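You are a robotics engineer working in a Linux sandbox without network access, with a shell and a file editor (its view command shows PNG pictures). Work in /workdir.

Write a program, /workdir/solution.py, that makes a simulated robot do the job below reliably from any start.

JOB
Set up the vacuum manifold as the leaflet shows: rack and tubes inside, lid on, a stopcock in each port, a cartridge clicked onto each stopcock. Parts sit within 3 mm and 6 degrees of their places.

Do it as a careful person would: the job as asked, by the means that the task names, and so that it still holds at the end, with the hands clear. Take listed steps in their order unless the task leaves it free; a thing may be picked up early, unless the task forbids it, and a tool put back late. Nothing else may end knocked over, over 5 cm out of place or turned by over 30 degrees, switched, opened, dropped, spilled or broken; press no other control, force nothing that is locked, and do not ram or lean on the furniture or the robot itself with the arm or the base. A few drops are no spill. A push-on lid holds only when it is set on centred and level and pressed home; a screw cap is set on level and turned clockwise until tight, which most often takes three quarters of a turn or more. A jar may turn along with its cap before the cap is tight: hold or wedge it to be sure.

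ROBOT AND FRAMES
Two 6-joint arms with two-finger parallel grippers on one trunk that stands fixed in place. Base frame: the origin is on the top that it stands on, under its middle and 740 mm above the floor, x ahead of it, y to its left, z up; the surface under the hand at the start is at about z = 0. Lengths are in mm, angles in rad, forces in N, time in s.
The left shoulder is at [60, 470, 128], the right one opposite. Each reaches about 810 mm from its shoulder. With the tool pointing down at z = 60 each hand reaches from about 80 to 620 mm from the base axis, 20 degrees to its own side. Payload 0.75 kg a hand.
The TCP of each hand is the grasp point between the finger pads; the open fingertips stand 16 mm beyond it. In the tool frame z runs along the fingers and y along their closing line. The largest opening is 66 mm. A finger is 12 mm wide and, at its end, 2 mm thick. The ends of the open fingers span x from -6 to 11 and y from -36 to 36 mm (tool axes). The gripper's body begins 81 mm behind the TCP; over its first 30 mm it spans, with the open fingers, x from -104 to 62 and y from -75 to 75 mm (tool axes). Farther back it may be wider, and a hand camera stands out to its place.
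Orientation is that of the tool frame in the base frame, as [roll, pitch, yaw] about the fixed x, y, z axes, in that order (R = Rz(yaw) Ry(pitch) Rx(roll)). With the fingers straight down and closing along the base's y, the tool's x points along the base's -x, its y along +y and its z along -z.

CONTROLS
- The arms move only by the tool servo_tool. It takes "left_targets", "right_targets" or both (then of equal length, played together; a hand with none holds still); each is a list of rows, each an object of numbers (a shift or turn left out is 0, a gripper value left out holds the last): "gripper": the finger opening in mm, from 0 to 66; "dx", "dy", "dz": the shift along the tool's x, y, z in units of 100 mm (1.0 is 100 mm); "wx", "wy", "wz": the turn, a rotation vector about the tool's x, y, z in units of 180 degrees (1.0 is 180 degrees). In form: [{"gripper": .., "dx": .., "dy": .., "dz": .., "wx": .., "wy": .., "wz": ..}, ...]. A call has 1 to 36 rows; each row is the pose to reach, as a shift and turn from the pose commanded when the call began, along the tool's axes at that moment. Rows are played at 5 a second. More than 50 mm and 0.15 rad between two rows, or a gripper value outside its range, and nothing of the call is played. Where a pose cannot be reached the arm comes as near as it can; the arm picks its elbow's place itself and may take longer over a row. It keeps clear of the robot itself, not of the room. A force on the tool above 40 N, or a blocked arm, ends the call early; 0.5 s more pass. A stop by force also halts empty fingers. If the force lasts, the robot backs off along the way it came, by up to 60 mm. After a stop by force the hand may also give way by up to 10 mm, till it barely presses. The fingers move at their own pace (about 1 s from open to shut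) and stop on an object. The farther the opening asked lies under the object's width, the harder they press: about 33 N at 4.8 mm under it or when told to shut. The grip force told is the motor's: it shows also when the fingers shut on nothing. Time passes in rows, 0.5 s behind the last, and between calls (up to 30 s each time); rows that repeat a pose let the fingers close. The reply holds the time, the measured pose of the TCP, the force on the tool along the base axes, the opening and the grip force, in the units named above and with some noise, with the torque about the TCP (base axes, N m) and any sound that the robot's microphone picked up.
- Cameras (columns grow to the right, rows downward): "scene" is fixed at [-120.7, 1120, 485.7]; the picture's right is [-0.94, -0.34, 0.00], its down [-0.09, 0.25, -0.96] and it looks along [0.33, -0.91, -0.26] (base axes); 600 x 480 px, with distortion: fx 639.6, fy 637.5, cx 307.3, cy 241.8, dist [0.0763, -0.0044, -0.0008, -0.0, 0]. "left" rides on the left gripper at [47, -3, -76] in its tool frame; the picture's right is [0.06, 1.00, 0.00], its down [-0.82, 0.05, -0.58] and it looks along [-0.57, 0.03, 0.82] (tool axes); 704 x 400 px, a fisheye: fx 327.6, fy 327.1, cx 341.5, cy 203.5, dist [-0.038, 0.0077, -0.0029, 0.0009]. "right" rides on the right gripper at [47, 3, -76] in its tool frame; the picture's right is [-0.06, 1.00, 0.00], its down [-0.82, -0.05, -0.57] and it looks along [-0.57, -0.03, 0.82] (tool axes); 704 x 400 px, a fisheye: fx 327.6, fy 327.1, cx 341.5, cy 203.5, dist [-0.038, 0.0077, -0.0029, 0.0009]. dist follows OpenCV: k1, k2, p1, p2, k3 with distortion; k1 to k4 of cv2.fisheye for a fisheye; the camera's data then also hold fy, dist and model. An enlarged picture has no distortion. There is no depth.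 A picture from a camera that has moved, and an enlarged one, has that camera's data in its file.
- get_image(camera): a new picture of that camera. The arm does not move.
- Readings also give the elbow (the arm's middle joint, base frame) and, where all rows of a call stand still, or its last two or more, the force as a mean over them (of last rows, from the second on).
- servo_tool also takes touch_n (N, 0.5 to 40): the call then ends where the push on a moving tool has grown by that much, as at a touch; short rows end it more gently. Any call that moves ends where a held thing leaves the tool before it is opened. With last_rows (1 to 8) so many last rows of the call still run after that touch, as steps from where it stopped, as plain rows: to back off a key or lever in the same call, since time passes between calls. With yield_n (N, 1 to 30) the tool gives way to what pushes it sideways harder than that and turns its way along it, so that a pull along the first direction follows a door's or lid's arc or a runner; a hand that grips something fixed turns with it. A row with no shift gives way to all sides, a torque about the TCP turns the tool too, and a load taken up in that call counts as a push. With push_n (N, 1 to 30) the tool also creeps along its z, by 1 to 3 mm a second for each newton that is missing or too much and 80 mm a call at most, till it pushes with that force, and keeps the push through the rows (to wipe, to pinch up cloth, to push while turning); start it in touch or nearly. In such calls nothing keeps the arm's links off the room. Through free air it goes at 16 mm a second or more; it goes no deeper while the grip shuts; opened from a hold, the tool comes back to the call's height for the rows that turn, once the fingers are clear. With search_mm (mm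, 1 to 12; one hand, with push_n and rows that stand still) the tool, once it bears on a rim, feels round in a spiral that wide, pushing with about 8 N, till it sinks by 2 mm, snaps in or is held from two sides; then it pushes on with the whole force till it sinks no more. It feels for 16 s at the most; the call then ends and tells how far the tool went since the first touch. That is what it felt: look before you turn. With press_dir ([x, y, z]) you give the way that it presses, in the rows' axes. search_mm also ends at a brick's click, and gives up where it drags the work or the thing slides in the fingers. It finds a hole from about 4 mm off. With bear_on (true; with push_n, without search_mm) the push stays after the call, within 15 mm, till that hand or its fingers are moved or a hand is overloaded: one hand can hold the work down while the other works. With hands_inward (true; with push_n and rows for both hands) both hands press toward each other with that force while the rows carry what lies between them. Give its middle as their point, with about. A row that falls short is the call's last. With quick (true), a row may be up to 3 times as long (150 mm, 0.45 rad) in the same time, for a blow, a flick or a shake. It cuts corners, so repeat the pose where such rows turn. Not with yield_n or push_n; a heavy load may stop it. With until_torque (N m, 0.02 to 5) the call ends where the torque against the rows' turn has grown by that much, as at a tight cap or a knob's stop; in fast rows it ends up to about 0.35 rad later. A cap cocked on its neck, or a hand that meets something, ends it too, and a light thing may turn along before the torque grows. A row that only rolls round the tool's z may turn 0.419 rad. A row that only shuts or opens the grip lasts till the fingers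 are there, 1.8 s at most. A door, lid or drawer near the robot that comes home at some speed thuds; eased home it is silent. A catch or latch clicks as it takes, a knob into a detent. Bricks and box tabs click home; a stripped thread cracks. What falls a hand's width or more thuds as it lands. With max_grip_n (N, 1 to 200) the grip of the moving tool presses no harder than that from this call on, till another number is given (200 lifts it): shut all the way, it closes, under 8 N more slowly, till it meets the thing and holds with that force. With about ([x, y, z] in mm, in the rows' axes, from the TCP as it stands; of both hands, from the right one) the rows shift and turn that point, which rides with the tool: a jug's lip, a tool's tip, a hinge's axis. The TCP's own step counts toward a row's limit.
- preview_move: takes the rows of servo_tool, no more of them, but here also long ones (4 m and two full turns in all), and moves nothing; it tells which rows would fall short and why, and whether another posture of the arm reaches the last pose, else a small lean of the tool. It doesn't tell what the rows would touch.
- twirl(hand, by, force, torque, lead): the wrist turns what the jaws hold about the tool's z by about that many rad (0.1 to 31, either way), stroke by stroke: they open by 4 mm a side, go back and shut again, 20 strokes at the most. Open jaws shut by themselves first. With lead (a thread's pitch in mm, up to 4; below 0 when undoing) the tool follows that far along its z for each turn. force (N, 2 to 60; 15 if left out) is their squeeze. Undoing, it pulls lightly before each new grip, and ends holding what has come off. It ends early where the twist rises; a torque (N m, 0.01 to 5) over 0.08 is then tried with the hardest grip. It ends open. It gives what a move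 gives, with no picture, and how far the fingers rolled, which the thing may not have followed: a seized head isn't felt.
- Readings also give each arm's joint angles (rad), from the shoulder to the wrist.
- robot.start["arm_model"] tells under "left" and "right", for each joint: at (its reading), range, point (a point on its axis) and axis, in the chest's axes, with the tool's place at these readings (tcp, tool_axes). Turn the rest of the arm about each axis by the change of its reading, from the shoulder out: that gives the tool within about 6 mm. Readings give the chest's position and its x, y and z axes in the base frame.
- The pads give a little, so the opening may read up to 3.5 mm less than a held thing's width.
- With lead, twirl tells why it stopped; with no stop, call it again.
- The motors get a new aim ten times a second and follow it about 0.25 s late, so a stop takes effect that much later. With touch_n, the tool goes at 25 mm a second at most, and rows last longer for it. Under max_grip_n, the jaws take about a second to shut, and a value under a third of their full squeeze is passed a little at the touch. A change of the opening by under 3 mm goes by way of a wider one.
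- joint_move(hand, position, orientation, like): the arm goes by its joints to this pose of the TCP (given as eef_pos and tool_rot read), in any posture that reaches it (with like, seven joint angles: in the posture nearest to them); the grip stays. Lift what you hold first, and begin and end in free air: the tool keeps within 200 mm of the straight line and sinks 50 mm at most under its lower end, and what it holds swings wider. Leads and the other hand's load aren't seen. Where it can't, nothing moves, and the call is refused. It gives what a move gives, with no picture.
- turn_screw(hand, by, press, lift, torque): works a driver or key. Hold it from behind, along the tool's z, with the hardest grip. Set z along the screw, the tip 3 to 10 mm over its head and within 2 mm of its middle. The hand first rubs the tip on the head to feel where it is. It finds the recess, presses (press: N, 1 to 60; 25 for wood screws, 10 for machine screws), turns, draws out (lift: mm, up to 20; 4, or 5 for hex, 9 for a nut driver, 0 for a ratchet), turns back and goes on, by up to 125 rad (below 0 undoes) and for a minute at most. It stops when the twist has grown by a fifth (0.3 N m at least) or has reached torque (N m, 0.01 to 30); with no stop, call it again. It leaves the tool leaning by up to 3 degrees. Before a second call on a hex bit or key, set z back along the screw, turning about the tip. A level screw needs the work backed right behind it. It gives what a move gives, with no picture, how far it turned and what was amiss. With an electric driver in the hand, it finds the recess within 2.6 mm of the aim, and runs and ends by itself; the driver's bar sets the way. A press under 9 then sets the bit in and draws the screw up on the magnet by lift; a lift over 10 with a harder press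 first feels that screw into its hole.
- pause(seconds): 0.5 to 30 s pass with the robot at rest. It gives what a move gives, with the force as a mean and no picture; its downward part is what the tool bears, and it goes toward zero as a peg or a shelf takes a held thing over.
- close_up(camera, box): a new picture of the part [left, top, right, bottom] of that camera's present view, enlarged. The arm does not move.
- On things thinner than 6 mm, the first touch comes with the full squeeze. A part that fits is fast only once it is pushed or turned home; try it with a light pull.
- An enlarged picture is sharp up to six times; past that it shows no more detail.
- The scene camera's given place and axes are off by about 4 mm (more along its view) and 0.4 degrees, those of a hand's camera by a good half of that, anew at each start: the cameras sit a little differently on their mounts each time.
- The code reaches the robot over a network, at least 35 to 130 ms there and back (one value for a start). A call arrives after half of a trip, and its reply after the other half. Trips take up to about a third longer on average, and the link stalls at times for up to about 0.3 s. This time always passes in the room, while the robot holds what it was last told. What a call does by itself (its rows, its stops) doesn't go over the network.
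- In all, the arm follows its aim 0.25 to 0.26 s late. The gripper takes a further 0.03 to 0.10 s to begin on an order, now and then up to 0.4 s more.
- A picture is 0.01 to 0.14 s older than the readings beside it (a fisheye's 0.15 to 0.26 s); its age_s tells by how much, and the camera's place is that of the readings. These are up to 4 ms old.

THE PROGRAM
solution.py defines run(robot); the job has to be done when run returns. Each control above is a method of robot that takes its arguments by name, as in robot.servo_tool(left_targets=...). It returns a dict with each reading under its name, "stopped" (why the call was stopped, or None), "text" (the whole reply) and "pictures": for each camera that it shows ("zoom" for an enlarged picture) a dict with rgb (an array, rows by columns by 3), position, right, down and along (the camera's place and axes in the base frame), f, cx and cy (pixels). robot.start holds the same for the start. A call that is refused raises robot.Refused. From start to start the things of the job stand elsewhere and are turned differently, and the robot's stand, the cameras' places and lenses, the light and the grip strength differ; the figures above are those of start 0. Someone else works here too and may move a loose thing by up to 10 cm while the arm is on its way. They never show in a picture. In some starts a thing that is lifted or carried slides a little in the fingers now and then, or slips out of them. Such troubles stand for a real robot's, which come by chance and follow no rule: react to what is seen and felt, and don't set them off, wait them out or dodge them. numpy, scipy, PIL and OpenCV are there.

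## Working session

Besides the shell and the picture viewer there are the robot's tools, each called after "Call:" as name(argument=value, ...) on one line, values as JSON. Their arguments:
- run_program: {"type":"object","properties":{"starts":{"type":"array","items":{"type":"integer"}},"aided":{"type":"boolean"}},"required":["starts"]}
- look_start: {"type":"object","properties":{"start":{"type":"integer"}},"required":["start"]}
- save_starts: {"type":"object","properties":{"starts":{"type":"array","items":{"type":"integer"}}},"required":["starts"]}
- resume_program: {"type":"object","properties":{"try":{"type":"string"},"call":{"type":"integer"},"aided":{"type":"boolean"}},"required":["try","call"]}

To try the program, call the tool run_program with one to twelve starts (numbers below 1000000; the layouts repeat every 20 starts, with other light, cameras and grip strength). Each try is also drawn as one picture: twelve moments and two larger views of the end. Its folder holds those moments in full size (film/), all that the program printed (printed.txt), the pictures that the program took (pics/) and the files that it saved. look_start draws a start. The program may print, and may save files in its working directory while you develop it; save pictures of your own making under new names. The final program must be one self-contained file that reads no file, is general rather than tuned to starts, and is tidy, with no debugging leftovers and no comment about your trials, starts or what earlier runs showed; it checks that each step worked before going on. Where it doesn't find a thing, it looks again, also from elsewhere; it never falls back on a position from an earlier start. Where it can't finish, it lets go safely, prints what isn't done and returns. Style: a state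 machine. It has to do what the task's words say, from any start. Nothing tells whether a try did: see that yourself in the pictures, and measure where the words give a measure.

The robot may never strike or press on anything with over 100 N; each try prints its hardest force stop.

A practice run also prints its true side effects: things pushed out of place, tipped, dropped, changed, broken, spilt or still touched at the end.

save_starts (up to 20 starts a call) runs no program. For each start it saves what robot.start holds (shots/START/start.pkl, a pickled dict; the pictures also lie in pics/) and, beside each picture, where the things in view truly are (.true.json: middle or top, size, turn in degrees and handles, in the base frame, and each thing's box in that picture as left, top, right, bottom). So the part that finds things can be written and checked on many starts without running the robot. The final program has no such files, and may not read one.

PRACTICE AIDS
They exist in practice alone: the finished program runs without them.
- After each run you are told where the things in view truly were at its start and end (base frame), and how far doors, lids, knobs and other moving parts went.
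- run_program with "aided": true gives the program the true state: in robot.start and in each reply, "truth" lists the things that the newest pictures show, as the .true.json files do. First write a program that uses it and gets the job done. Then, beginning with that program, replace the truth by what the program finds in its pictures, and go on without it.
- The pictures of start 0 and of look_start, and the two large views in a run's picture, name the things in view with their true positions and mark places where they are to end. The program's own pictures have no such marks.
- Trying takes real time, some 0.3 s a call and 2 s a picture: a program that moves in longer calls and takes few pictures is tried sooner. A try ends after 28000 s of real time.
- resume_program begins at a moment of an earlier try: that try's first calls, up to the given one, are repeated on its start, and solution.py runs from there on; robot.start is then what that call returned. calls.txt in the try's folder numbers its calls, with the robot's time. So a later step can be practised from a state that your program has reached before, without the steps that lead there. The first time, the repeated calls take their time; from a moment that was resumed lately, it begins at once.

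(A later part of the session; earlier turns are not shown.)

```bash
cd /workdir; cat src/a_geo.py src/b_mod.py
```

```text
"""Sets up the vacuum manifold: rack, tubes, lid, stopcocks, cartridges, in that order.

Things are found by fitting the edges of simple solid models to hand-camera close-ups. One Kalman
filter holds their poses together with the arms' joint errors and the cameras' mounting errors.
A state machine (class Job) takes each part through look, grasp, carry, align, insert and check.
Lengths are in mm, angles in rad, forces in N.
"""
import itertools
from collections import Counter, namedtuple
from functools import lru_cache

import cv2
import numpy as np
from scipy.optimize import linear_sum_assignment
from scipy.sparse.csgraph import dijkstra

DEG = np.pi / 180
X, Y, Z = np.eye(3)
CROSS = np.cross(np.eye(3), np.eye(3)[:, None]).reshape(3, 9)
RANDOM = np.random.default_rng(0)


class Trouble(Exception):
    """A step did not work."""


# ---------------------------------------------------------------- poses (single or stacked)

def norm(v):
    return np.sqrt(np.einsum('...i,...i->...', v, v))


def unit(v):
    v = np.asarray(v, float)
    return v / (norm(v)[..., None] + 1e-12)


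def skew(v):
    return (np.asarray(v, float) @ CROSS).reshape(*np.shape(v), 3)


def pose(shift=(0, 0, 0), turn=(0, 0, 0)):
    """The pose with this origin and rotation vector."""
    shift, turn = np.broadcast_arrays(np.asarray(shift, float), np.asarray(turn, float))
    angle, axis = norm(turn)[..., None, None], unit(turn)
    T = np.zeros(shift.shape[:-1] + (4, 4))
    T[..., :3, :3] = (np.cos(angle) * np.eye(3) + np.sin(angle) * skew(axis)
                      + (1 - np.cos(angle)) * axis[..., None] * axis[..., None, :])
    T[..., :3, 3], T[..., 3, 3] = shift, 1
    return T


def turned(axis, angle):
    return pose(turn=np.multiply.outer(angle, axis))


def inverse(T):
    return np.linalg.inv(T)


def carry(T, points):
    return np.asarray(points, float) @ np.swapaxes(T[..., :3, :3], -1, -2) + T[..., None, :3, 3]


def place(T, point):
    return T[..., :3, :3] @ np.asarray(point, float) + T[..., :3, 3]


def nudged(T, step):
    """T shifted by step[:3] and turned about its own origin by step[3:], both in the outer axes."""
    step = np.asarray(step, float)
    out = pose(turn=step[..., 3:]) @ T
    out[..., :3, 3] = T[..., :3, 3] + step[..., :3]
    return out


def between(A, B):
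    """The step that nudges A to B."""
    return np.r_[B[:3, 3] - A[:3, 3], cv2.Rodrigues(B[:3, :3] @ A[:3, :3].T)[0].ravel()]


def scatter(S, shape):
    return RANDOM.multivariate_normal(np.zeros(6), S, shape, check_valid='ignore')


def heading(v):
    return np.arctan2(v[..., 1], v[..., 0])


def grid(*axes):
    return np.array(list(itertools.product(*axes)), float)


def pointing(yaw, tilt):
    """The tool turned fingers down and back towards yaw; tilt > 0 swings the fingers that way."""
    return turned(Z, yaw) @ turned(Y, np.pi - np.asarray(tilt))


# ---------------------------------------------------------------- solids

PAINT = {  # brightness, red - green, yellow - blue: against the table top
    'white': (.25, 0, 0), 'metal': (.05, 0, 0), 'pale': (-.1, 0, 0), 'grey': (-.35, 0, 0), 'dark': (-1, 0, 0), 'hole': (-1.5, 0, 0),
    'blue': (-.4, -.25, -.5), 'green': (-.5, -.45, .1), 'red': (-.4, .65, .37), 'cream': (.05, .06, .17),
    'brass': (-.2, .25, .6)}


class Block:
    """A box in the frame `on`; with top = (x0, y0, x1, y1) it tapers to that rectangle."""

    def __init__(self, low, high, paint='dark', creases=True, top=None, on=np.eye(4)):
        self.paint, self.creases = paint, creases
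        ends = [(low[0], low[1], high[0], high[1]), top or (low[0], low[1], high[0], high[1])]
        c = carry(on, [[[(ends[k][2 * i], ends[k][2 * j + 1], (low[2], high[2])[k]) for k in (0, 1)]
                        for j in (0, 1)] for i in (0, 1)])
        self.corners, self.size = c.reshape(-1, 3), max(np.subtract(high, low))
        faces = [np.take(c, side, axis) for axis in range(3) for side in (0, 1)]
        normals = unit([np.cross(f[1, 0] - f[0, 0], f[0, 1] - f[0, 0]) for f in faces])
        middles = np.array([f.mean((0, 1)) for f in faces])
        self.normals = normals * np.sign(((middles - self.corners.mean(0)) * normals).sum(1))[:, None]
        self.levels = (middles * self.normals).sum(1)
        self.rims = [(np.take(np.take(c, j, b), i, a), 2 * a + i, 2 * b + j)
                     for a, b in ((0, 1), (0, 2), (1, 2)) for i in (0, 1) for j in (0, 1)]

    def edges(self, eye, step):
        """Runs of (points, tangents, outward directions) on the edges that face the eye."""
        facing = self.normals @ eye > self.levels
        for (a, b), f, g in self.rims:
            if facing[f] != facing[g] or (facing[f] and self.creases):
                n = int(norm(b - a) / step + .7)
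                along = (np.arange(n)[:, None] + .5) / max(n, 1)
                yield a + along * (b - a), unit(b - a) + 0 * along, self.normals[f] + self.normals[g] + 0 * along

    def hit(self, eye, rays, shrink):
        """Where eye + t * ray enters the solid."""
        slope = self.normals @ rays.T + 1e-12
        t = (self.levels - shrink - self.normals @ eye)[:, None] / slope
        enter, leave = np.where(slope < 0, t, -np.inf).max(0), np.where(slope > 0, t, np.inf).min(0)
        return np.where((enter < leave) & (leave > 0), enter, np.inf)

    def distance(self, points):
        out = self.normals @ points.T - self.levels[:, None]
        out = np.maximum(out[0::2], out[1::2])
        return np.sqrt((np.maximum(out, 0) ** 2).sum(0)) + np.minimum(out.max(0), 0)


class Rod:
    """A cylinder from a to b; ends tells which of its two circles show as edges."""

    def __init__(self, a, b, radius, paint='dark', ends=(True, True)):
        self.a, self.b, self.radius, self.paint, self.ends = np.array(a, float), np.array(b, float), radius, paint, ends
        self.length, self.axis = norm(self.b - self.a), unit(self.b - self.a)
        u = unit(np.cross(self.axis, Y if abs(self.axis[1]) < .9 else X))
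        self.across = np.array([u, np.cross(self.axis, u)])
        self.corners = np.concatenate([end + radius * self.ring(8) for end in (self.a, self.b)])

    def ring(self, n):
        angle = (np.arange(n) + .5) * 2 * np.pi / n
        return np.c_[np.cos(angle), np.sin(angle)] @ self.across

    def edges(self, eye, step):
        ring, flat = self.ring(max(int(2 * np.pi * self.radius / step), 4)), self.length < .1
        for end, out, shows in zip((self.a, self.b), (-self.axis, self.axis), self.ends):
            if shows:
                seen = ring[((ring @ (eye - end) > self.radius) & (not flat)) | (out @ (eye - end) > 0)]
                yield end + self.radius * seen, np.cross(self.axis, seen), seen + out * (not flat)
        aside = (eye - self.a) @ self.across.T @ self.across
        if not flat and norm(aside) > self.radius:
            n, cos = int(self.length / step + .7), self.radius / norm(aside)
            along = (np.arange(n)[:, None] + .5) / max(n, 1)
            for side in (-1, 1):
                out = unit(aside) * cos + side * np.cross(self.axis, unit(aside)) * np.sqrt(1 - cos * cos)
                yield self.a + self.radius * out + along * (self.b - self.a), self.axis + 0 * along, out + 0 * along

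    def hit(self, eye, rays, shrink):
        start, aside, slope = self.across @ (eye - self.a), rays @ self.across.T, rays @ self.axis + 1e-12
        a, b = (aside * aside).sum(1) + 1e-12, aside @ start
        square = b * b - a * (start @ start - (self.radius - shrink) ** 2)
        root, inset = np.sqrt(np.maximum(square, 0)), min(shrink, self.length / 3)
        caps = (np.array([[inset], [self.length - inset]]) - self.axis @ (eye - self.a)) / slope
        enter, leave = np.maximum((-b - root) / a, caps.min(0)), np.minimum((-b + root) / a, caps.max(0))
        return np.where((square > 0) & (enter < leave) & (leave > 0), enter, np.inf)

    def distance(self, points):
        u, v, w = np.r_[self.across, [self.axis]] @ (points - self.a).T
        out, past = np.hypot(u, v) - self.radius, np.abs(w - self.length / 2) - self.length / 2
        return np.hypot(np.maximum(out, 0), np.maximum(past, 0)) + np.minimum(np.maximum(out, past), 0)


def slab(x, y, z0, z1, paint='dark', creases=True, at=(0, 0)):
    return Block((at[0] - x, at[1] - y, z0), (at[0] + x, at[1] + y, z1), paint, creases)


def post(radius, z0, z1, paint='dark', ends=(True, True), at=(0, 0)):
    return Rod((*at, z0), (*at, z1), radius, paint, ends)


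def disc(radius, z, paint='hole', at=(0, 0)):
    return post(radius, z - .02, z + .04, paint, (False, True), at)


def first_hit(solids, eye, points, shrink=0.):
    """How far along each sight line to the points the first opaque solid comes."""
    return np.min([s.hit(eye, points - eye, shrink) for s in solids if s.paint != 'glass'], 0)


def shade(solids, eye, points):
    """The colour along each sight line, paler for each pane of glass in front."""
    t, glass = np.array([s.hit(eye, points - eye, 0) for s in solids]), np.array([s.paint == 'glass' for s in solids])
    first, paints = t[~glass].min(0), np.array([PAINT[s.paint] for s in solids if s.paint != 'glass'])
    return paints[t[~glass].argmin(0)] * (np.isfinite(first) * .55 ** (t[glass] < first).sum(0))[:, None]


def outline(solids, eye, step):
    """Visible edge points with their tangents, outward directions and the colour step going inward."""
    points, tangents, out = (np.concatenate(column) for column in zip(*(run for s in solids for run in s.edges(eye, step))))
    side = unit(np.cross(tangents, points - eye))
    side *= np.where((side * out).sum(1) < 0, -1, 1)[:, None]
    seen = first_hit(solids, eye, points, .1) > 1 - .15 / norm(points - eye)
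    points, tangents, side = points[seen], tangents[seen], side[seen]
    contrast = np.subtract(*np.split(shade(solids, eye, np.r_[points - .3 * side, points + .3 * side]), 2))
    contrast[norm(contrast[:, 1:]) > .2, 0] = 0
    return points, tangents, side, contrast


# ---------------------------------------------------------------- the things (origins at bottom centre)

BIG = ('tube tray', 'parts tray', 'rack', 'lid', 'tank', 'leaflet')
ROUND = ('tube', 'cartridge')
SLOTS = (-82, -52, -22, 22, 52, 82)
OPEN = 66
BARS = (19, 104)
LEAN = turned(X, 60 * DEG)  # the leaflet's


def tray(*bars):
    rims = [slab(2.3, 122.4, 2.6, 10.6, 'dark', False, (x, 0)) for x in (-161.7, 161.7)]
    rims += [slab(159.4, 2.3, 2.6, 10.6, 'dark', False, (0, y)) for y in (-120.1, 120.1)]
    return [slab(160.5, 119, 0, 4, 'dark', False), *rims, *bars]


def printed(left, bottom, width, height, paint, slant=0., depths=(0, .5)):
    """A patch on the leaflet."""
    shear = np.eye(4)
    shear[1, 0] = slant
    return Block((0, 0, depths[0]), (width, height, depths[1]), paint, False, on=LEAN @ pose((left, bottom, 0)) @ shear)


SHAPES = {
    'tank': [slab(112, 46, 3, 14.5, 'dark', False), slab(108, 42, 0, 3, 'dark', False),
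             *(slab(112, 5, 14.5, 121, 'glass', False, (0, y)) for y in (-41, 41)),
             *(slab(5, 36, 14.5, 121, 'glass', False, (x, 0)) for x in (-107, 107)),
             Rod((-86, -46, 30), (-86, -52, 30), 6.8, 'brass'), Rod((-86, -52, 30), (-86, -66, 30), 3.1, 'brass'),
             Rod((86, -46, 40), (86, -58, 40), 16.4, 'white'), Block((-42, -46.3, 4.5), (42, -46, 13), 'white', False)],
    'rack': [slab(99, 33, 0, 4, 'blue'), slab(99, 13.6, 4, 9.5, 'blue'), slab(99, 20, 50, 55, 'blue'),
             *(slab(2, 11.2, 9.5, 50, 'blue', at=(x, 0)) for x in (-97, 0, 97)), slab(7.8, 6.8, 55, 96, 'blue'),
             *(disc(8.5, z, 'blue', (x, 0)) for x in SLOTS for z in (9.5, 55))],
    'tube': [post(8, 0, 90, 'white'), disc(7, 90, 'white')],
    'lid': [slab(101, 35, 0, 8, 'white', False), slab(111.8, 45.8, 8, 16, 'white'), slab(7.6, 15.5, 16, 40, 'white'),
            *(post(7.75, 16, 29.7, 'metal', (False, True), (x, 0)) for x in SLOTS), *(disc(4.4, 29.7, 'pale', (x, 0)) for x in SLOTS)],
    'stopcock': [post(2.9, 0, 11, 'cream', (True, False)), post(6.2, 11, 36.9, 'cream'), disc(3.2, 36.9, 'pale'),
                 Rod((0, 7.5, 18), (0, -8.6, 18), 4, 'red'), Block((-1.4, -13.9, 12), (1.4, -8.6, 23.9), 'red', False)],
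    'cartridge': [post(2.15, 0, 8, 'white', (True, False)), post(7.8, 8, 54, 'white', (True, False)),
                  post(7.82, 54, 66, 'green'), post(7.8, 66, 72, 'white', (False, False)), post(10, 72, 74, 'white')],
    'tube tray': tray(*(slab(16, 90, 4, 36, at=(x, 0)) for x in BARS)),
    'parts tray': tray(slab(11, 112, 4, 18, at=(BARS[0], 0)), slab(13, 112, 4, 31, at=(BARS[1], 0)),
                       *(disc(r, z, 'hole', (x, y)) for r, z, x in zip((3.45, 8.4), (18, 31), BARS) for y in range(-95, 96, 38))),
    'leaflet': [printed(-210, 1, 420, 302, 'white', 0, (-3, 0)), printed(-198, 279, 268, 19, 'pale'), printed(109, 50, 92, 39, 'pale'),
                *(printed(x, y, 11, 22, 'dark') for x, y in ((-201, 249), (-97, 249), (6, 249), (109, 249), (-200, 114), (-97, 114))),
                *(printed(*patch, -.25) for patch in ((-198, 172, 93, 61, 'grey'), (-95, 172, 93, 61, 'pale'), (8, 172, 93, 61, 'pale'),
                                                      (111, 168, 93, 75, 'pale'), (-196, 31, 91, 60, 'pale'),
                                                      (-85, 27, 73, 48, 'pale'), (7, 38, 92, 62, 'grey')))],
}
SEATS = {  # in the leaflet's order: the owner, the places on it, how deep the part goes in
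    'rack': ('tank', [(0, 0, 14.5)], 106.5),
    'tube': ('rack', [(x, 0, 4) for x in SLOTS], 51),
    'lid': ('tank', [(0, 0, 114)], 7),
    'stopcock': ('lid', [(x, 0, 18.8) for x in SLOTS], 11),
    'cartridge': ('stopcock', [(0, 0, 28.7)], 8.2)}
STATIONS = {  # where a part can stand to be gripped anew
    'tube': ('tube tray', [(x, y, 4) for x in BARS for y in (-62, 0, 62)], 32),
    'stopcock': ('parts tray', [(BARS[0], y, 7) for y in range(-95, 96, 38)], 11),
    'cartridge': ('parts tray', [(BARS[1], y, 4) for y in range(-95, 96, 38)], 27)}
POLE = [post(50, 0, 115), Rod((-10, 0, 110), (-298, 0, 1000), 26)]


@lru_cache(None)
def bounds(kind):
    corners = np.concatenate([solid.corners for solid in SHAPES[kind]])
    return Block(corners.min(0), corners.max(0))


def fingers(gap, length, base, tip, end=16):
    """Both fingers in the tool frame, from their sections (x0, y0, x1, y1) beyond the jaw's face."""
    def section(corners, side):
        y0, y1 = sorted(side * (gap / 2 + y) for y in corners[1::2])
        return corners[0], y0, corners[2], y1
    return [Block((*section(base, side)[:2], 16 - length), (*section(base, side)[2:], end), 'dark', False, section(tip, side))
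            for side in (-1, 1)]


SHAPES['fingertips'] = fingers(OPEN, 20, (-9, 1.8, 11.7, 11.5), (-1.5, -.1, 8.4, 1.5))


def jaws(gap):
    """All of the hand that its camera has in view."""
    return fingers(gap, 62, (-26, 3.5, 22, 27), (-2, 0, 8.5, 2)) + fingers(gap, 80, (-45, 8, 26, 52), (-25, 5, 22, 36), -41)


# ---------------------------------------------------------------- an arm's kinematics (single or stacked)

SHOULDERS = {'left': (60, 470, 128), 'right': (60, -470, 128)}
LINKS = ((0, 0, 0), (0, 0, 0), (60, 0, 300), (0, 0, 300), (0, 0, 0), (0, 0, 0))
AXES = np.array([Z, Y, Y, Z, Y, Z])
HAND = 199.7
LOWEST = np.array([-2.9, -1.7, .42, -2.9, .25, -2.9])
HIGHEST = np.array([2.9, 1.15, 2.7, 2.9, 2.15, 2.9])


def frames(side, q):
    """The frame behind each joint, and last the tool's."""
    T, out = pose(SHOULDERS[side]), []
    for i, (link, axis) in enumerate(zip(LINKS, AXES)):
        T = T @ pose(link, np.multiply.outer(q[..., i], axis))
        out.append(T)
    return np.array(out + [T @ pose(HAND * Z)])


def jacobian(side, q):
    F = frames(side, q)
    axes = np.einsum('nij,nj->ni', F[:6, :3, :3], AXES)
    return np.c_[np.cross(axes, F[6, :3, 3] - F[:6, :3, 3]), axes].T


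def joints(side, T):
    """The elbow-up joint angles for a tool pose; beyond its length the arm is stretched out."""
    wrist = place(T, -HAND * Z) - SHOULDERS[side]
    upper, fore, bend = norm(LINKS[2]), norm(LINKS[3]), np.arctan2(LINKS[2][0], LINKS[2][2])
    cos = (norm(wrist) ** 2 - upper ** 2 - fore ** 2) / (2 * upper * fore)
    elbow = np.arccos(np.clip(cos, -1, 1))
    lean = np.arctan2(norm(wrist[..., :2]), wrist[..., 2]) - np.arctan2(fore * np.sin(elbow), upper + fore * cos)
    M = turned(Y, -lean - elbow) @ turned(Z, -heading(wrist)) @ T
    return np.stack([heading(wrist), lean - bend, elbow + bend, heading(M[..., 2]),
                     np.arccos(np.clip(M[..., 2, 2], -1, 1)), np.arctan2(M[..., 2, 1], -M[..., 2, 0])], -1)


def within(q):
    return ((q > LOWEST) & (q < HIGHEST)).all(-1)
```

```bash
cd /workdir; cat src/c_vis.py src/d_filter.py
```

```text
# ---------------------------------------------------------------- pictures and edge fitting

def sample(image, pixels):
    flat = pixels.reshape(-1, 2).astype(np.float32)
    rows = np.concatenate([flat, np.zeros((-len(flat) % 512, 2), np.float32)]).reshape(-1, 512, 2)
    out = cv2.remap(image, rows, None, cv2.INTER_LINEAR, borderMode=cv2.BORDER_REPLICATE)
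    return out.reshape(-1, 3)[:len(flat)].reshape(pixels.shape[:-1] + (3,))


def response(step, contrast):
    """How well a measured colour step agrees with the expected one; weak ones may go either way."""
    size = np.sqrt((step * step) @ np.float32([1, 2, 2]))
    signed = (step * unit(contrast).astype(np.float32)).sum(-1)
    sure = (np.abs(contrast[..., 0]) > .3) | (norm(contrast[..., 1:]) > .2)
    return np.where(sure, signed, np.maximum(signed, .7 * size))


@lru_cache(None)
def template(kind, direction):
    """A few edge points of that kind as seen from that direction, favouring the ones that stand out."""
    box = bounds(kind)
    points, _, side, contrast = outline(SHAPES[kind], box.corners.mean(0) + 350 * unit(direction), box.size / 35)
    worth = np.cumsum(np.minimum(norm(contrast), .5) + .06)
    return np.float32([points, side, contrast])[:, np.searchsorted(worth, (np.arange(56) + .5) / 56 * worth[-1])]


class Picture:
    """A close-up. Poses handed to its methods are in the camera's frame."""

    def __init__(self, data, arm):
        self.arm, self.f, self.middle = arm, data['f'], np.array([data['cx'], data['cy']])
        rgb = cv2.GaussianBlur(np.asarray(data['rgb'], np.float32), (0, 0), .8)
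        plain = rgb[::6, ::6].reshape(-1, 3)
        plain = plain[(plain.min(1) > 40) & (plain.max(1) < np.minimum(250, 1.35 * plain.min(1)))]
        white = np.median(plain / plain.mean(1, keepdims=True), 0) if len(plain) > 200 else np.ones(3)
        mix = np.array([[1 / 3, 1 / 3, 1 / 3], [1, -1, 0], [.5, .5, -1]]) / white
        self.levels = [cv2.transform(rgb, mix)]
        for _ in range(4):
            self.levels.append(cv2.pyrDown(self.levels[-1]))
        self.free = np.zeros(rgb.shape[:2], bool)
        self.free[3:-3, 3:-3] = True

    def pixels(self, points):
        return points[..., :2] * (self.f / np.maximum(points[..., 2:], 2)) + self.middle.astype(points.dtype)

    def rays(self, pixels):
        flat = (np.asarray(pixels, float) - self.middle) / self.f
        return unit(np.concatenate([flat, np.ones_like(flat[..., :1])], -1))

    def depths(self, solids, M, margin):
        """How far away these solids, grown by the margin, are at each pixel."""
        (rows, columns), back = self.free.shape, inverse(M)
        rays = self.rays(np.mgrid[2:columns:4, 2:rows:4].T)
        depths = first_hit(solids, back[:3, 3], carry(back, rays.reshape(-1, 3)), -margin)
        return cv2.resize(depths.reshape(rays.shape[:2]), (columns, rows), interpolation=cv2.INTER_NEAREST)

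    def shows(self, pixels):
        rows, columns = self.free.shape
        return self.free[np.clip(pixels[..., 1], 0, rows - 1).astype(int), np.clip(pixels[..., 0], 0, columns - 1).astype(int)]

    def coloured(self, paint):
        light, red, yellow = np.moveaxis(self.levels[0], -1, 0)
        red, yellow = red / (light + 15), yellow / (light + 15)
        return self.free & {
            'red': (red > .42) & (red > 1.15 * yellow), 'green': (red < -.27) & (yellow > -.12),
            'blue': (yellow < -.36) & (red < -.1), 'brass': (yellow > .42) & (red > .1) & (red < .8 * yellow)}[paint]

    def blobs(self, paint):
        """Sight lines to the patches of that colour, with their solid angles."""
        _, _, stats, middles = cv2.connectedComponentsWithStats(self.coloured(paint).astype(np.uint8))
        return [(ray, area * ray[2] ** 3 / self.f ** 2)
                for ray, area in zip(self.rays(middles[1:]), stats[1:, 4]) if area >= 6]

    def support(self, kind, poses, blur, plain):
        """For each pose, the evidence for that kind's edges, from blur mm to both sides; plain weighs the uncoloured ones."""
        eyes = unit(-np.einsum('nji,nj->ni', poses[:, :3, :3], place(poses, bounds(kind).corners.mean(0))))
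        keys, which = np.unique(np.round(eyes * 3.5).astype(int), axis=0, return_inverse=True)
        points, side, contrast = np.stack([template(kind, tuple(key)) for key in keys], 1)[:, which.ravel()]
        level = int(np.clip(np.log2(blur * self.f / max(np.median(poses[:, 2, 3]), 50)) + .3, 0, len(self.levels) - 1))
        poses = poses.astype(np.float32)
        inner, outer = (self.pixels((points + sign * np.float32(blur) * side) @ poses[:, :3, :3].transpose(0, 2, 1)
                                    + poses[:, None, :3, 3]) for sign in (-1, 1))
        a, b = (sample(self.levels[level], at / 2 ** level) for at in (inner, outer))
        evidence = response((a - b) / ((a + b)[..., :1] / 2 + 15), contrast)
        vivid = norm(contrast[..., 1:]) > .2
        evidence = np.tanh(evidence / np.where(vivid, .4, np.clip(blur / 10, .08, .25))) * (self.shows(inner) & self.shows(outer))
        weights = np.where(vivid, 1, plain)
        return (evidence * weights).sum(1) / (weights.sum(1) + 3)

    def sift(self, kind, poses, S, blurs, pivot=(0, 0, 0), plain=1., keep=30):
        """Keeps the best supported poses and scatters new ones round them, ever more finely; best first."""
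        for blur, finer in zip(blurs, blurs[1:]):
            best = poses[np.argsort(-self.support(kind, poses, blur, plain))[:keep]]
            steps = scatter(S * (finer / blurs[0]) ** 2, (12, len(best)))
            poses = np.r_[best, (nudged(best @ pose(pivot), steps) @ pose(np.negative(pivot))).reshape(-1, 4, 4)]
        return poses[np.argsort(-self.support(kind, poses, blurs[-1], plain))]


class Fit:
    """Draws a model's edges onto those in the picture, from the pose M and within the prior (M0, S)."""

    def __init__(self, picture, edges, M, M0, S, reaches):
        self.M, self.count, self.matched, self.least, self.colour, self.merit, self.surprise = M, 0, 0, 0, 0, 0, 0
        stiffness = np.linalg.inv(S + 1e-8 * np.eye(6))
        fineness = max(1, .13 * picture.f / M[2, 3])
        for reach in (int(reach * fineness) for reach in reaches):
            points, tangents, side, contrast = edges(self.M)
            arms = points @ self.M[:3, :3].T
            seen = arms + self.M[:3, 3]
            at = picture.pixels(seen)
            keep = picture.shows(at)
            if keep.sum() < 8:
                return
            arms, seen, at, contrast = arms[keep], seen[keep], at[keep], contrast[keep]
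            along = unit(picture.pixels(seen + .1 * tangents[keep] @ self.M[:3, :3].T) - at)
            across = along[:, ::-1] * [-1, 1]
            outward = picture.pixels(seen + .1 * side[keep] @ self.M[:3, :3].T) - at
            across *= np.where((outward * across).sum(1) < 0, -1, 1)[:, None]
            offsets, strength = self.peaks(picture, at, along, across, contrast, reach + 2)
            slope = np.c_[across, -(across * seen[:, :2]).sum(1) / seen[:, 2]] * picture.f / seen[:, 2:]
            J = np.c_[slope, np.cross(arms, slope)]
            step, rows, astray = np.zeros(6), np.arange(len(J)), between(M0, self.M)
            for scale in np.geomspace(reach, max(reach / 3, .7), 4):
                weights = strength / (1 + ((offsets - (J @ step)[:, None]) / scale) ** 2) ** 2
                best = weights.argmax(1)
                weighted = J.T * weights[rows, best] * (.15 / scale ** 2)
                self.H, pull = weighted @ J, weighted @ offsets[rows, best]
                step = np.linalg.solve(self.H + stiffness, pull - stiffness @ astray)
            self.M, self.pull = nudged(self.M, step), pull - self.H @ step
        tolerance = max(1.1, .25 * picture.f / self.M[2, 3])
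        good = (np.abs(offsets[rows, best] - J @ step) < tolerance) & (strength[rows, best] > 0)
        bright, plain = norm(contrast[:, 1:]) > .35, np.clip(norm(contrast), .1, .3)
        self.count, self.matched = len(J), np.average(good, weights=plain)
        whole, found = ((J.T * (plain * these)) @ J + 5 * stiffness for these in (1, good))
        self.least = np.linalg.eigvals(np.linalg.solve(whole, found)).real.min()  # the share matched in the worst direction
        self.colour = good[bright].mean() if bright.sum() > 5 else self.matched
        self.merit = (good * np.sqrt(strength[rows, best])).sum() / (len(J) + 10) * (1 + .3 * self.least)
        astray = between(M0, self.M)
        self.surprise = astray @ stiffness @ astray

    def sound(self):
        return self.matched > .55 and self.colour > .45 and self.least > .15 and self.surprise < 30

    @staticmethod
    def peaks(picture, at, along, across, contrast, reach):
        """The candidate edges on a short line across each model edge: offsets in pixels, and weights."""
        line = at[:, None] + np.arange(-reach - 2, reach + 3)[:, None] * across[:, None]
        profile = sum(sample(picture.levels[0], line + d * along[:, None]) for d in (-1.5, 0, 1.5)) / 3
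        step = (profile[:, :-2] - profile[:, 2:]) / (profile[..., :1].mean(1, keepdims=True) + 15)
        r = response(step, contrast[:, None]) * picture.shows(line[:, 1:-1])
        a, b, c = r[:, :-2], r[:, 1:-1], r[:, 2:]
        peak = (b > a) & (b >= c) & (b > np.clip(3.5 * np.median(np.abs(np.diff(step[..., 0]))), .01, .025))
        offsets = np.arange(-reach, reach + 1) + peak * .5 * (a - c) / np.where(peak, a - 2 * b + c, 1)
        b = b * peak
        return offsets, np.clip(b / .2, 0, 1) ** .7 * np.sqrt(b / (b.max(1, keepdims=True) + 1e-6))


# ---------------------------------------------------------------- the filter

def spread(shift, degrees):
    """The covariance of a step."""
    return np.diag(np.r_[np.broadcast_to(shift, 3), np.broadcast_to(degrees, 3) * DEG] ** 2)


def loosely(kind, T, shift, degrees):
    """The covariance of a step that takes a part at T about its middle; a round part's spin is left out."""
    moved = twice(T) @ lever(-bounds(kind).corners.mean(0))
    return moved @ spread(shift, (degrees, degrees, degrees * (kind not in ROUND))) @ moved.T


def lever(arm):
    """Maps a body's step at one point to its step at another, arm away."""
    return np.eye(6) - np.kron([[0, 1], [0, 0]], skew(arm))


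def twice(T):
    return np.kron(np.eye(2), T[:3, :3])


class Node:
    """A pose on a parent's (or on the table), with six uncertain numbers in the filter."""

    def __init__(self, world, parent, local, doubt):
        self.world, self.parent, self.local = world, parent, local
        self.rows = slice(len(world.P), len(world.P) + 6)
        world.P = np.pad(world.P, (0, 6))
        world.nodes.append(self)
        self.blur(doubt)

    @property
    def pose(self):
        return self.parent.pose @ self.local if self.parent else self.local

    def slope(self):
        """How the filter's numbers nudge this pose."""
        J, above = np.zeros((6, len(self.world.P))), np.eye(4)
        if self.parent:
            above = self.parent.pose
            J = lever(above[:3, :3] @ self.local[:3, 3]) @ self.parent.slope()
        J[:, self.rows] += twice(above)
        return J

    def seen_from(self, frame):
        """This pose in another node's frame, and its slope."""
        if frame is None:
            return self.pose, self.slope()
        A, B = frame.pose, self.pose
        return inverse(A) @ B, twice(A).T @ (self.slope() - lever(B[:3, 3] - A[:3, 3]) @ frame.slope())

    def expected(self, frame):
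        M, J = self.seen_from(frame)
        return M, J @ self.world.P @ J.T

    def correct(self, step):
        self.local = nudged(self.local, step)

    def blur(self, doubt):
        self.world.P[self.rows, self.rows] += doubt

    def attach(self, parent, doubt):
        """From now on it rides on that parent."""
        self.local, J = self.seen_from(parent)
        self.parent, P = parent, self.world.P
        P[self.rows] = J @ P
        P[:, self.rows] = P @ J.T
        self.blur(doubt)

    def reset(self, parent, local, doubt):
        self.parent, self.local = parent, local
        self.world.P[self.rows], self.world.P[:, self.rows] = 0, 0
        self.blur(doubt)

    def observe(self, frame, M, H, pull=0, floor=0):
        """Takes in that this pose is M in that frame, with information H; floor is what no measure resolves."""
        P, applied = self.world.P, np.zeros(len(self.world.P))
        for _ in range(2):
            now, J = self.seen_from(frame)
            gain = P @ J.T @ np.linalg.inv(np.eye(6) + H @ (J @ P @ J.T + floor))
            total = gain @ (H @ (between(now, M) + J @ applied) + pull)
            for node in self.world.nodes:
                node.correct((total - applied)[node.rows])
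            applied = total
        P -= gain @ H @ J @ P
        P[:] = (P + P.T) / 2


PLAY = {  # how far a seated part can be from its place, with a spin of 0 where that does not show
    'rack': spread((2, 2, .1), (.05, .05, 1)), 'tube': spread((.5, .5, .3), (.7, .7, 0)),
    'lid': spread((.7, .7, .2), (.1, .1, .3)), 'stopcock': spread((.2, .2, .3), (.6, .6, 6)),
    'cartridge': spread((.2, .2, .3), (.6, .6, 0))}


class Thing(Node):
    def __init__(self, world, kind, parent, local, doubt):
        super().__init__(world, parent, local, doubt)
        self.kind, self.solids, self.box = kind, SHAPES[kind], bounds(kind)
        self.seat, self.misses, self.clicked, self.settled = None, 0, False, False

    @property
    def middle(self):
        return place(self.pose, self.box.corners.mean(0))

    @property
    def corners(self):
        return carry(self.pose, self.box.corners)

    @property
    def base(self):
        """The lowest thing of the stack that it is part of."""
        return self.parent.base if isinstance(self.parent, Thing) else self

    def distance(self, points):
        return self.box.distance(carry(inverse(self.pose), points))

    def leeway(self):
        """The covariance of a shift that it may have had unseen."""
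        if self.settled:
            return PLAY[self.kind]
        if self.kind in BIG and not self.seat and not isinstance(self.parent, Arm):
            return spread((3, 3, .1), (.05, .05, 2))
        return loosely(self.kind, self.local, 3, 400 / self.box.size)

    def jostle(self):
        """A seated part may shift within its play."""
        if self.settled:
            self.blur(PLAY[self.kind] / 9)

    def settle(self, local):
        """Takes in that it is down in its seat, at about this pose on its parent."""
        self.observe(self.parent, local, np.linalg.pinv(PLAY[self.kind]))
        self.settled = True
```

```bash
cd /workdir; cat src/e_arm.py src/g_plan.py
```

```text
# ---------------------------------------------------------------- an arm with its camera

SLACK = np.array([4.5, 2.4, 2.8, 2.6, 1, 4.1]) / 1000  # friction: how far each joint trails its command, unloaded
SIGNS = {'left': (-1, 1, 1, -1, 1, -1), 'right': 1}  # of the joint readings
STIFFNESS = np.array([75, 240, 227, 50, 80, 30]) * 1000  # N mm / rad


def dense(side, path, shift, turn):
    """The joint path with its steps cut up so that none moves the tool by more than that."""
    out = [path[0]]
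    for a, b in zip(path, path[1:]):
        T = frames(side, np.linspace(a, b, 9))[6]
        size = max(np.max(norm(between(A, B).reshape(2, 3)) / (shift, turn)) for A, B in zip(T, T[1:]))
        out += list(np.linspace(a, b, int(8.3 * size) + 2)[1:])
    return np.array(out)


def sag(side, q):
    """How far each joint's command has to lie off it to bear the arm's own weight."""
    F = frames(side, q)
    lumps = (F[2, :3, 3], 1, 2), (F[3, :3, 3], .8, 3), (place(F[6], (-10, 0, -120)), .9, 6)
    moment = sum(mass * np.cross(at - F[:6, :3, 3], Z) * (np.arange(6) < borne)[:, None] for at, mass, borne in lumps)
    return np.einsum('nij,nj,ni->n', F[:6, :3, :3], AXES, moment) * (0, 2, 2, 11, 6.5, 0) * 1e-5


def camera_pose(data):
    T = pose(data['position'])
    u, _, v = np.linalg.svd(np.c_[data['right'], data['down'], data['along']])
    T[:3, :3] = u @ v
    return T


class JointErrors(Node):
    """Six numbers in the filter, one for each joint reading."""

    def __init__(self, world, degrees):
        super().__init__(world, None, np.zeros(6), np.diag((np.array(degrees) * DEG) ** 2))

    def correct(self, step):
        self.local = self.local + step


class Arm(JointErrors):
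    """A joint reading is off by a constant, and by a wave over the joint's turn."""

    def __init__(self, world, robot, side):
        super().__init__(world, (.9, .4, .4, 2, 1.3, 2.7))
        self.waves = {wave: JointErrors(world, (.3, .25, .25, .5, .5, .4)) for wave in (np.sin, np.cos)}
        self.robot, self.side, self.held, self.clicked = robot, side, None, False
        self.note(robot.start)
        self.optics = {key: robot.start['pictures'][side][key] for key in ('f', 'fy', 'cx', 'cy', 'dist')}
        self.extent = np.array(robot.start['pictures'][side]['rgb'].shape[1::-1])
        self.mount = inverse(frames(side, self.reading)[6]) @ camera_pose(robot.start['pictures'][side])
        self.lens = Node(world, self, self.mount, spread(2.5, .3))
        self.tips = Thing(world, 'fingertips', self, np.eye(4), spread(.3, .2))
        self.command, self.trim = self.reading + sag(side, self.reading), np.zeros(6)
        self.push = np.zeros(3)  # the force that the hand is to exert

    def error(self, reading):
        return self.local + sum(wave(reading) * height.local for wave, height in self.waves.items())

    @property
    def q(self):
        return self.reading + self.error(self.reading)

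    @property
    def pose(self):
        return frames(self.side, self.q)[6]

    def slope(self):
        J = np.zeros((6, len(self.world.P)))
        J[:, self.rows] = jacobian(self.side, self.q)
        for wave, height in self.waves.items():
            J[:, height.rows] = J[:, self.rows] * wave(self.reading)
        return J

    def note(self, reply):
        T = frames(self.side, np.delete(reply[self.side + '_joint angles'], 2) * SIGNS[self.side])[6]
        T[:3, 3] = reply[self.side + '_eef_pos']
        self.reading = joints(self.side, T)
        self.gap, self.force = reply[self.side + '_finger_gap'], np.array(reply[self.side + '_contact_force'])
        self.clicked |= 'snap' in reply['text'] or 'click' in reply['text']

    def wake(self):
        """Commands the pose that the arm is in, so that the command is known from here on."""
        T = frames(self.side, self.command)[6]
        angles = heading(T[2, [2, 1]]), -np.arcsin(T[2, 0]), heading(T[:2, 0])
        self.note(self.robot.joint_move(hand=self.side, position=T[:3, 3].tolist(), orientation=[float(a) for a in angles]))

    def play(self, commands, gap=None, pace=1., **options):
        """Runs through these joint commands; a stop is Trouble."""
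        commands = dense(self.side, [self.command, *commands], 45 * pace, .14 * pace)[1:]
        for chunk in np.array_split(commands, -(-len(commands) // 36)):
            poses = inverse(frames(self.side, self.command)[6]) @ frames(self.side, chunk)[6]
            steps = [between(np.eye(4), T) / np.repeat([100, np.pi], 3) for T in poses]
            rows = [dict(zip(('dx', 'dy', 'dz', 'wx', 'wy', 'wz'), step.tolist())) for step in steps]
            if gap is not None:
                rows[0]['gripper'] = float(gap)
            reply = self.robot.servo_tool(**{self.side + '_targets': rows}, **options)
            self.note(reply)
            self.command = self.reading if reply['stopped'] else chunk[-1]
            if reply['stopped']:
                raise Trouble(f"the {self.side} arm stopped: {reply['stopped']}")

    def grip(self, gap):
        self.play([self.command] * 2, gap)

    def lead(self, reading, way):
        """The command that brings the joints to this reading when they move that way."""
        droop = sag(self.side, reading) + self.push @ jacobian(self.side, reading)[:3] / STIFFNESS
        return reading + droop + self.trim + way * (SLACK + .5 * np.abs(droop))

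    def follow(self, path, learn=0., **options):
        """Takes the true joints along the path, and learns that share of how far they fall short."""
        path = np.array([self.q, *path])
        path = path - self.error(path - self.error(path))
        self.blur(np.diag(np.abs(np.diff(path, axis=0)).sum(0) * 1e-3 ** 2))
        ways = np.clip(np.diff(path, axis=0) / 1e-4, -1, 1)
        commands = [self.lead(reading, way) for reading, way in zip(path[1:], ways)]
        self.play(commands + [commands[-1]] * 2 + [self.lead(path[-1], 0)], **options)
        self.trim = .98 * self.trim + learn * np.abs(ways[-1]) * np.clip(path[-1] - self.reading, -.004, .004)

    def glide(self, T, step=2., learn=.15, **options):
        """Takes the tool straight to that pose, step mm a row."""
        whole = between(self.pose, T)
        rows = int(max(norm(whole[:3]), 200 * norm(whole[3:]), 12) / step) + 1
        path = np.unwrap(joints(self.side, nudged(self.pose, np.linspace(0, whole, rows + 1))), axis=0)
        if np.abs(np.diff(path, axis=0)).max() > .5:
            raise Trouble(f'the {self.side} arm cannot go straight there')
        self.follow(np.clip(path[1:], LOWEST - .1, HIGHEST + .04), learn, **options)

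    def back_off(self, gap):
        """Opens the fingers that far and draws them back."""
        if abs(self.gap - gap) > 2:
            self.grip(gap)
        self.glide(self.pose @ pose(-45 * Z), 4)

    def press(self, force):
        """Presses down with this force on what the hand touches."""
        extra = -force * jacobian(self.side, self.reading)[2] / STIFFNESS
        self.play([self.command + share * extra for share in (*np.linspace(0, 1, int(force / 2) + 2)[1:], 1, 1)])

    def ease(self):
        """Lets up, so that the hand stays where it is."""
        rest = self.lead(self.reading, 0)
        self.play([(self.command + rest) / 2, rest])

    def fisheye(self, points):
        """Where points in the camera's frame show in its whole picture."""
        angle = np.arctan2(norm(points[..., :2]), points[..., 2])
        angle = angle * np.polyval(np.r_[self.optics['dist'][::-1], 1], angle ** 2)
        return (unit(points[..., :2]) * angle[..., None] * (self.optics['f'], self.optics['fy'])
                + (self.optics['cx'], self.optics['cy']))

    def close_up(self, points, margin=0.):
        """A picture round these points of the room, with the fingers masked."""
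        at = self.fisheye(carry(inverse(self.lens.pose), points))
        low, high = np.clip(at.min(0) - margin, 0, self.extent), np.clip(at.max(0) + margin, 0, self.extent)
        half = np.clip((high - low).max() / 2, 45, self.extent[1] / 2)
        middle = np.clip((low + high) / 2, half, self.extent - half)
        box = [int(edge) for edge in np.r_[middle - half, middle + half]]
        return self.develop(self.robot.close_up(camera=self.side, box=box)['pictures']['zoom'])

    def develop(self, data):
        self.reading = joints(self.side, camera_pose(data) @ inverse(self.mount))
        picture = Picture(data, self)
        if self.gap > OPEN - 1.5 and self.tips.expected(self.lens)[1][0, 0] > .2 ** 2:
            self.world.track(picture, self.tips, loose=False)
        hand = picture.depths(jaws(self.gap), inverse(self.lens.local), .3 + 2 * np.sqrt(self.lens.expected(self)[1][0, 0]))
        picture.free &= hand >= (picture.depths(self.held.solids, self.held.seen_from(self.lens)[0], 2) if self.held else np.inf)
        return picture


# ---------------------------------------------------------------- keeping clear

ROOM = [Block((-900, -900, -99), (999, 999, 0)), Block((-900, -900, 0), (999, -598, 2000)),
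        Block((738, -900, 0), (999, 999, 2000)), *POLE,
        *(solid for x, y, _ in SHOULDERS.values() for solid in (
            post(112, 0, 22, at=(x, y)), post(72, 0, 170, at=(x, y)), slab(70, 60, 0, 80, at=(x - 120, y))))]
ELSEWHERE = {'left': Block((-900, -900, 0), (999, -330, 2000)), 'right': Block((-900, 330, 0), (999, 999, 2000))}
LIMBS = ((1, Rod((0, 0, 0), (0, 0, 300), 30)), (2, Rod((0, 0, 0), (0, 0, 270), 20)))
BALLS = np.array([  # frame, x, y, z, radius
    *((6, 0, y, -85, 29) for y in (-54, -18, 18, 54)), (6, 47, 0, -78, 21), (6, -88, 0, -122, 29), (6, -55, 0, -125, 29),
    (6, 0, 0, -130, 40), (6, 0, 0, -165, 38), (6, 0, 0, -200, 38), *((2, 0, 0, z, 34) for z in range(50, 300, 50)),
    (2, 0, 0, 0, 55), *((1, 0, 0, z, 32) for z in (150, 200, 250, 300))], float)


@lru_cache(64)
def finger_balls(gap):
    back = np.array([1, 4, 8, 13, 20, 30, 42, 58])
    return np.array([(6, 3.45 - .1 * d + across * (5 + .3 * d - r), side * (gap / 2 + .07 * d + r), 16 - d, r)
                     for d, r in zip(back, .8 + .2 * back) for across in (-1, 0, 1) for side in (-1, 1)])


@lru_cache(None)
def lattice(box):
    return grid(*(np.linspace(a, b, int((b - a) / 25) + 2) for a, b in zip(*box.corners[[0, -1]])))


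def clearance(arm, q, gap, skip=(), load=None):
    """For each set of joint angles: the room round the arm and its load (30 at most), and their lowest height."""
    balls = np.r_[BALLS, finger_balls(gap)]
    if load:
        balls = np.r_[balls, [(6, *point, 0) for point in carry(load.local, lattice(load.box))]]
    F = frames(arm.side, q)
    points = np.concatenate([carry(F[i], balls[balls[:, 0] == i, 1:4]) for i in (6, 2, 1)], 1)
    radii = np.concatenate([balls[balls[:, 0] == i, 4] for i in (6, 2, 1)])
    lowest = (points[..., 2] - radii)[:, :-4].min(1)
    room = np.full(points.shape[:2], 30.)
    for i, limb in LIMBS:
        hand = carry(inverse(F[i]), points[:, :7]).reshape(-1, 3)
        room[:, :7] = np.minimum(room[:, :7], limb.distance(hand).reshape(-1, 7) - radii[:7] + 12)
    points, radii, room = points.reshape(-1, 3), np.tile(radii, len(q)), room.ravel()
    groups = [(np.eye(4), solid, [solid]) for solid in ROOM + [ELSEWHERE[arm.side]]]
    groups += [(thing.pose, thing.box, thing.solids) for thing in arm.world.things
               if thing not in skip and not isinstance(thing.parent, Arm)]
    reach = np.ascontiguousarray(np.r_[points.T - radii, -points.T - radii])
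    for T, box, solids in groups:
        corners = carry(T, box.corners)
        near = np.flatnonzero((reach < np.r_[corners.max(0), -corners.min(0)][:, None] + 30).all(0))
        local = carry(inverse(T), points[near])
        for solid in solids if len(near) else ():
            if not (isinstance(solid, Rod) and solid.length < .1):
                room[near] = np.minimum(room[near], solid.distance(local) - radii[near])
    return np.c_[room.reshape(len(q), -1).min(1), lowest]


def route(arm, goal, care=1.):
    """A clear joint path to the goal, or None; near its ends it needs little more room than they have."""
    ends = np.array([arm.q, goal])
    T, rooms = frames(arm.side, ends)[6], clearance(arm, ends, arm.gap, load=arm.held)

    def roomy(q):
        away = norm(frames(arm.side, q)[6, :, None, :3, 3] - T[:, :3, 3])
        wanted = np.minimum((rooms - 1 / care + care * away[..., None] * (.08, .35)).min(1), (18 * care, arm.world.clutter * care))
        return (clearance(arm, q, arm.gap, load=arm.held) > wanted).all(1)

    @lru_cache(None)
    def clear(i, j):
        return roomy(dense(arm.side, stops[[i, j]], 12, .1)).all()

    shifts = [pose(up * Z - back * end[:3, 2]) @ end for end in T for up, back in grid((0, 50, 120, 200), (0, 70, 150))[1:]]
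    raised = [np.r_[q[0], lean, elbow, q[3:]] for q in ends for lean, elbow in ((-.3, 1.5), (-.1, .9), (q[1] - .4, q[2]))]
    stops = np.r_[joints(arm.side, np.array(shifts)), raised, RANDOM.normal(np.linspace(*ends, 20) - (0, .4, 0, 0, 0, 0), .3)]
    stops = stops[within(stops)]
    stops = np.r_[ends, stops[roomy(stops)]] if len(stops) else ends
    lengths = norm((stops[:, None] - stops) * (2, 2, 2, 1, 1, .5)) + .1
    for _ in range(120):
        before, way = dijkstra(lengths, indices=1, return_predecessors=True)[1], [0]
        while way[-1] not in (1, -9999):
            way.append(before[way[-1]])
        if way[-1] != 1:
            break
        legs = sorted(zip(way, way[1:]), key=min)
        blocked = next((leg for leg in legs if not clear(*sorted(leg))), None)
        if blocked is None:
            return stops[way[1:]]
        lengths[blocked] = lengths[blocked[::-1]] = np.inf
    return None


def viewpoints(arm, targets, distance, yaws, tilts, aside):
    """Joint angles at which the camera has the targets that far away, and that far aside of the tool's z."""
    T = pointing(yaws, tilts)
    T[:, :3, 3] = targets - place(T, arm.mount[:3, 3] + distance * np.array([-np.sin(aside), 0, np.cos(aside)]))
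    q = joints(arm.side, T)
    q = q[within(q)]
    return q[(clearance(arm, q, OPEN, load=arm.held) > (20, arm.world.clutter)).all(1)] if len(q) else q
```

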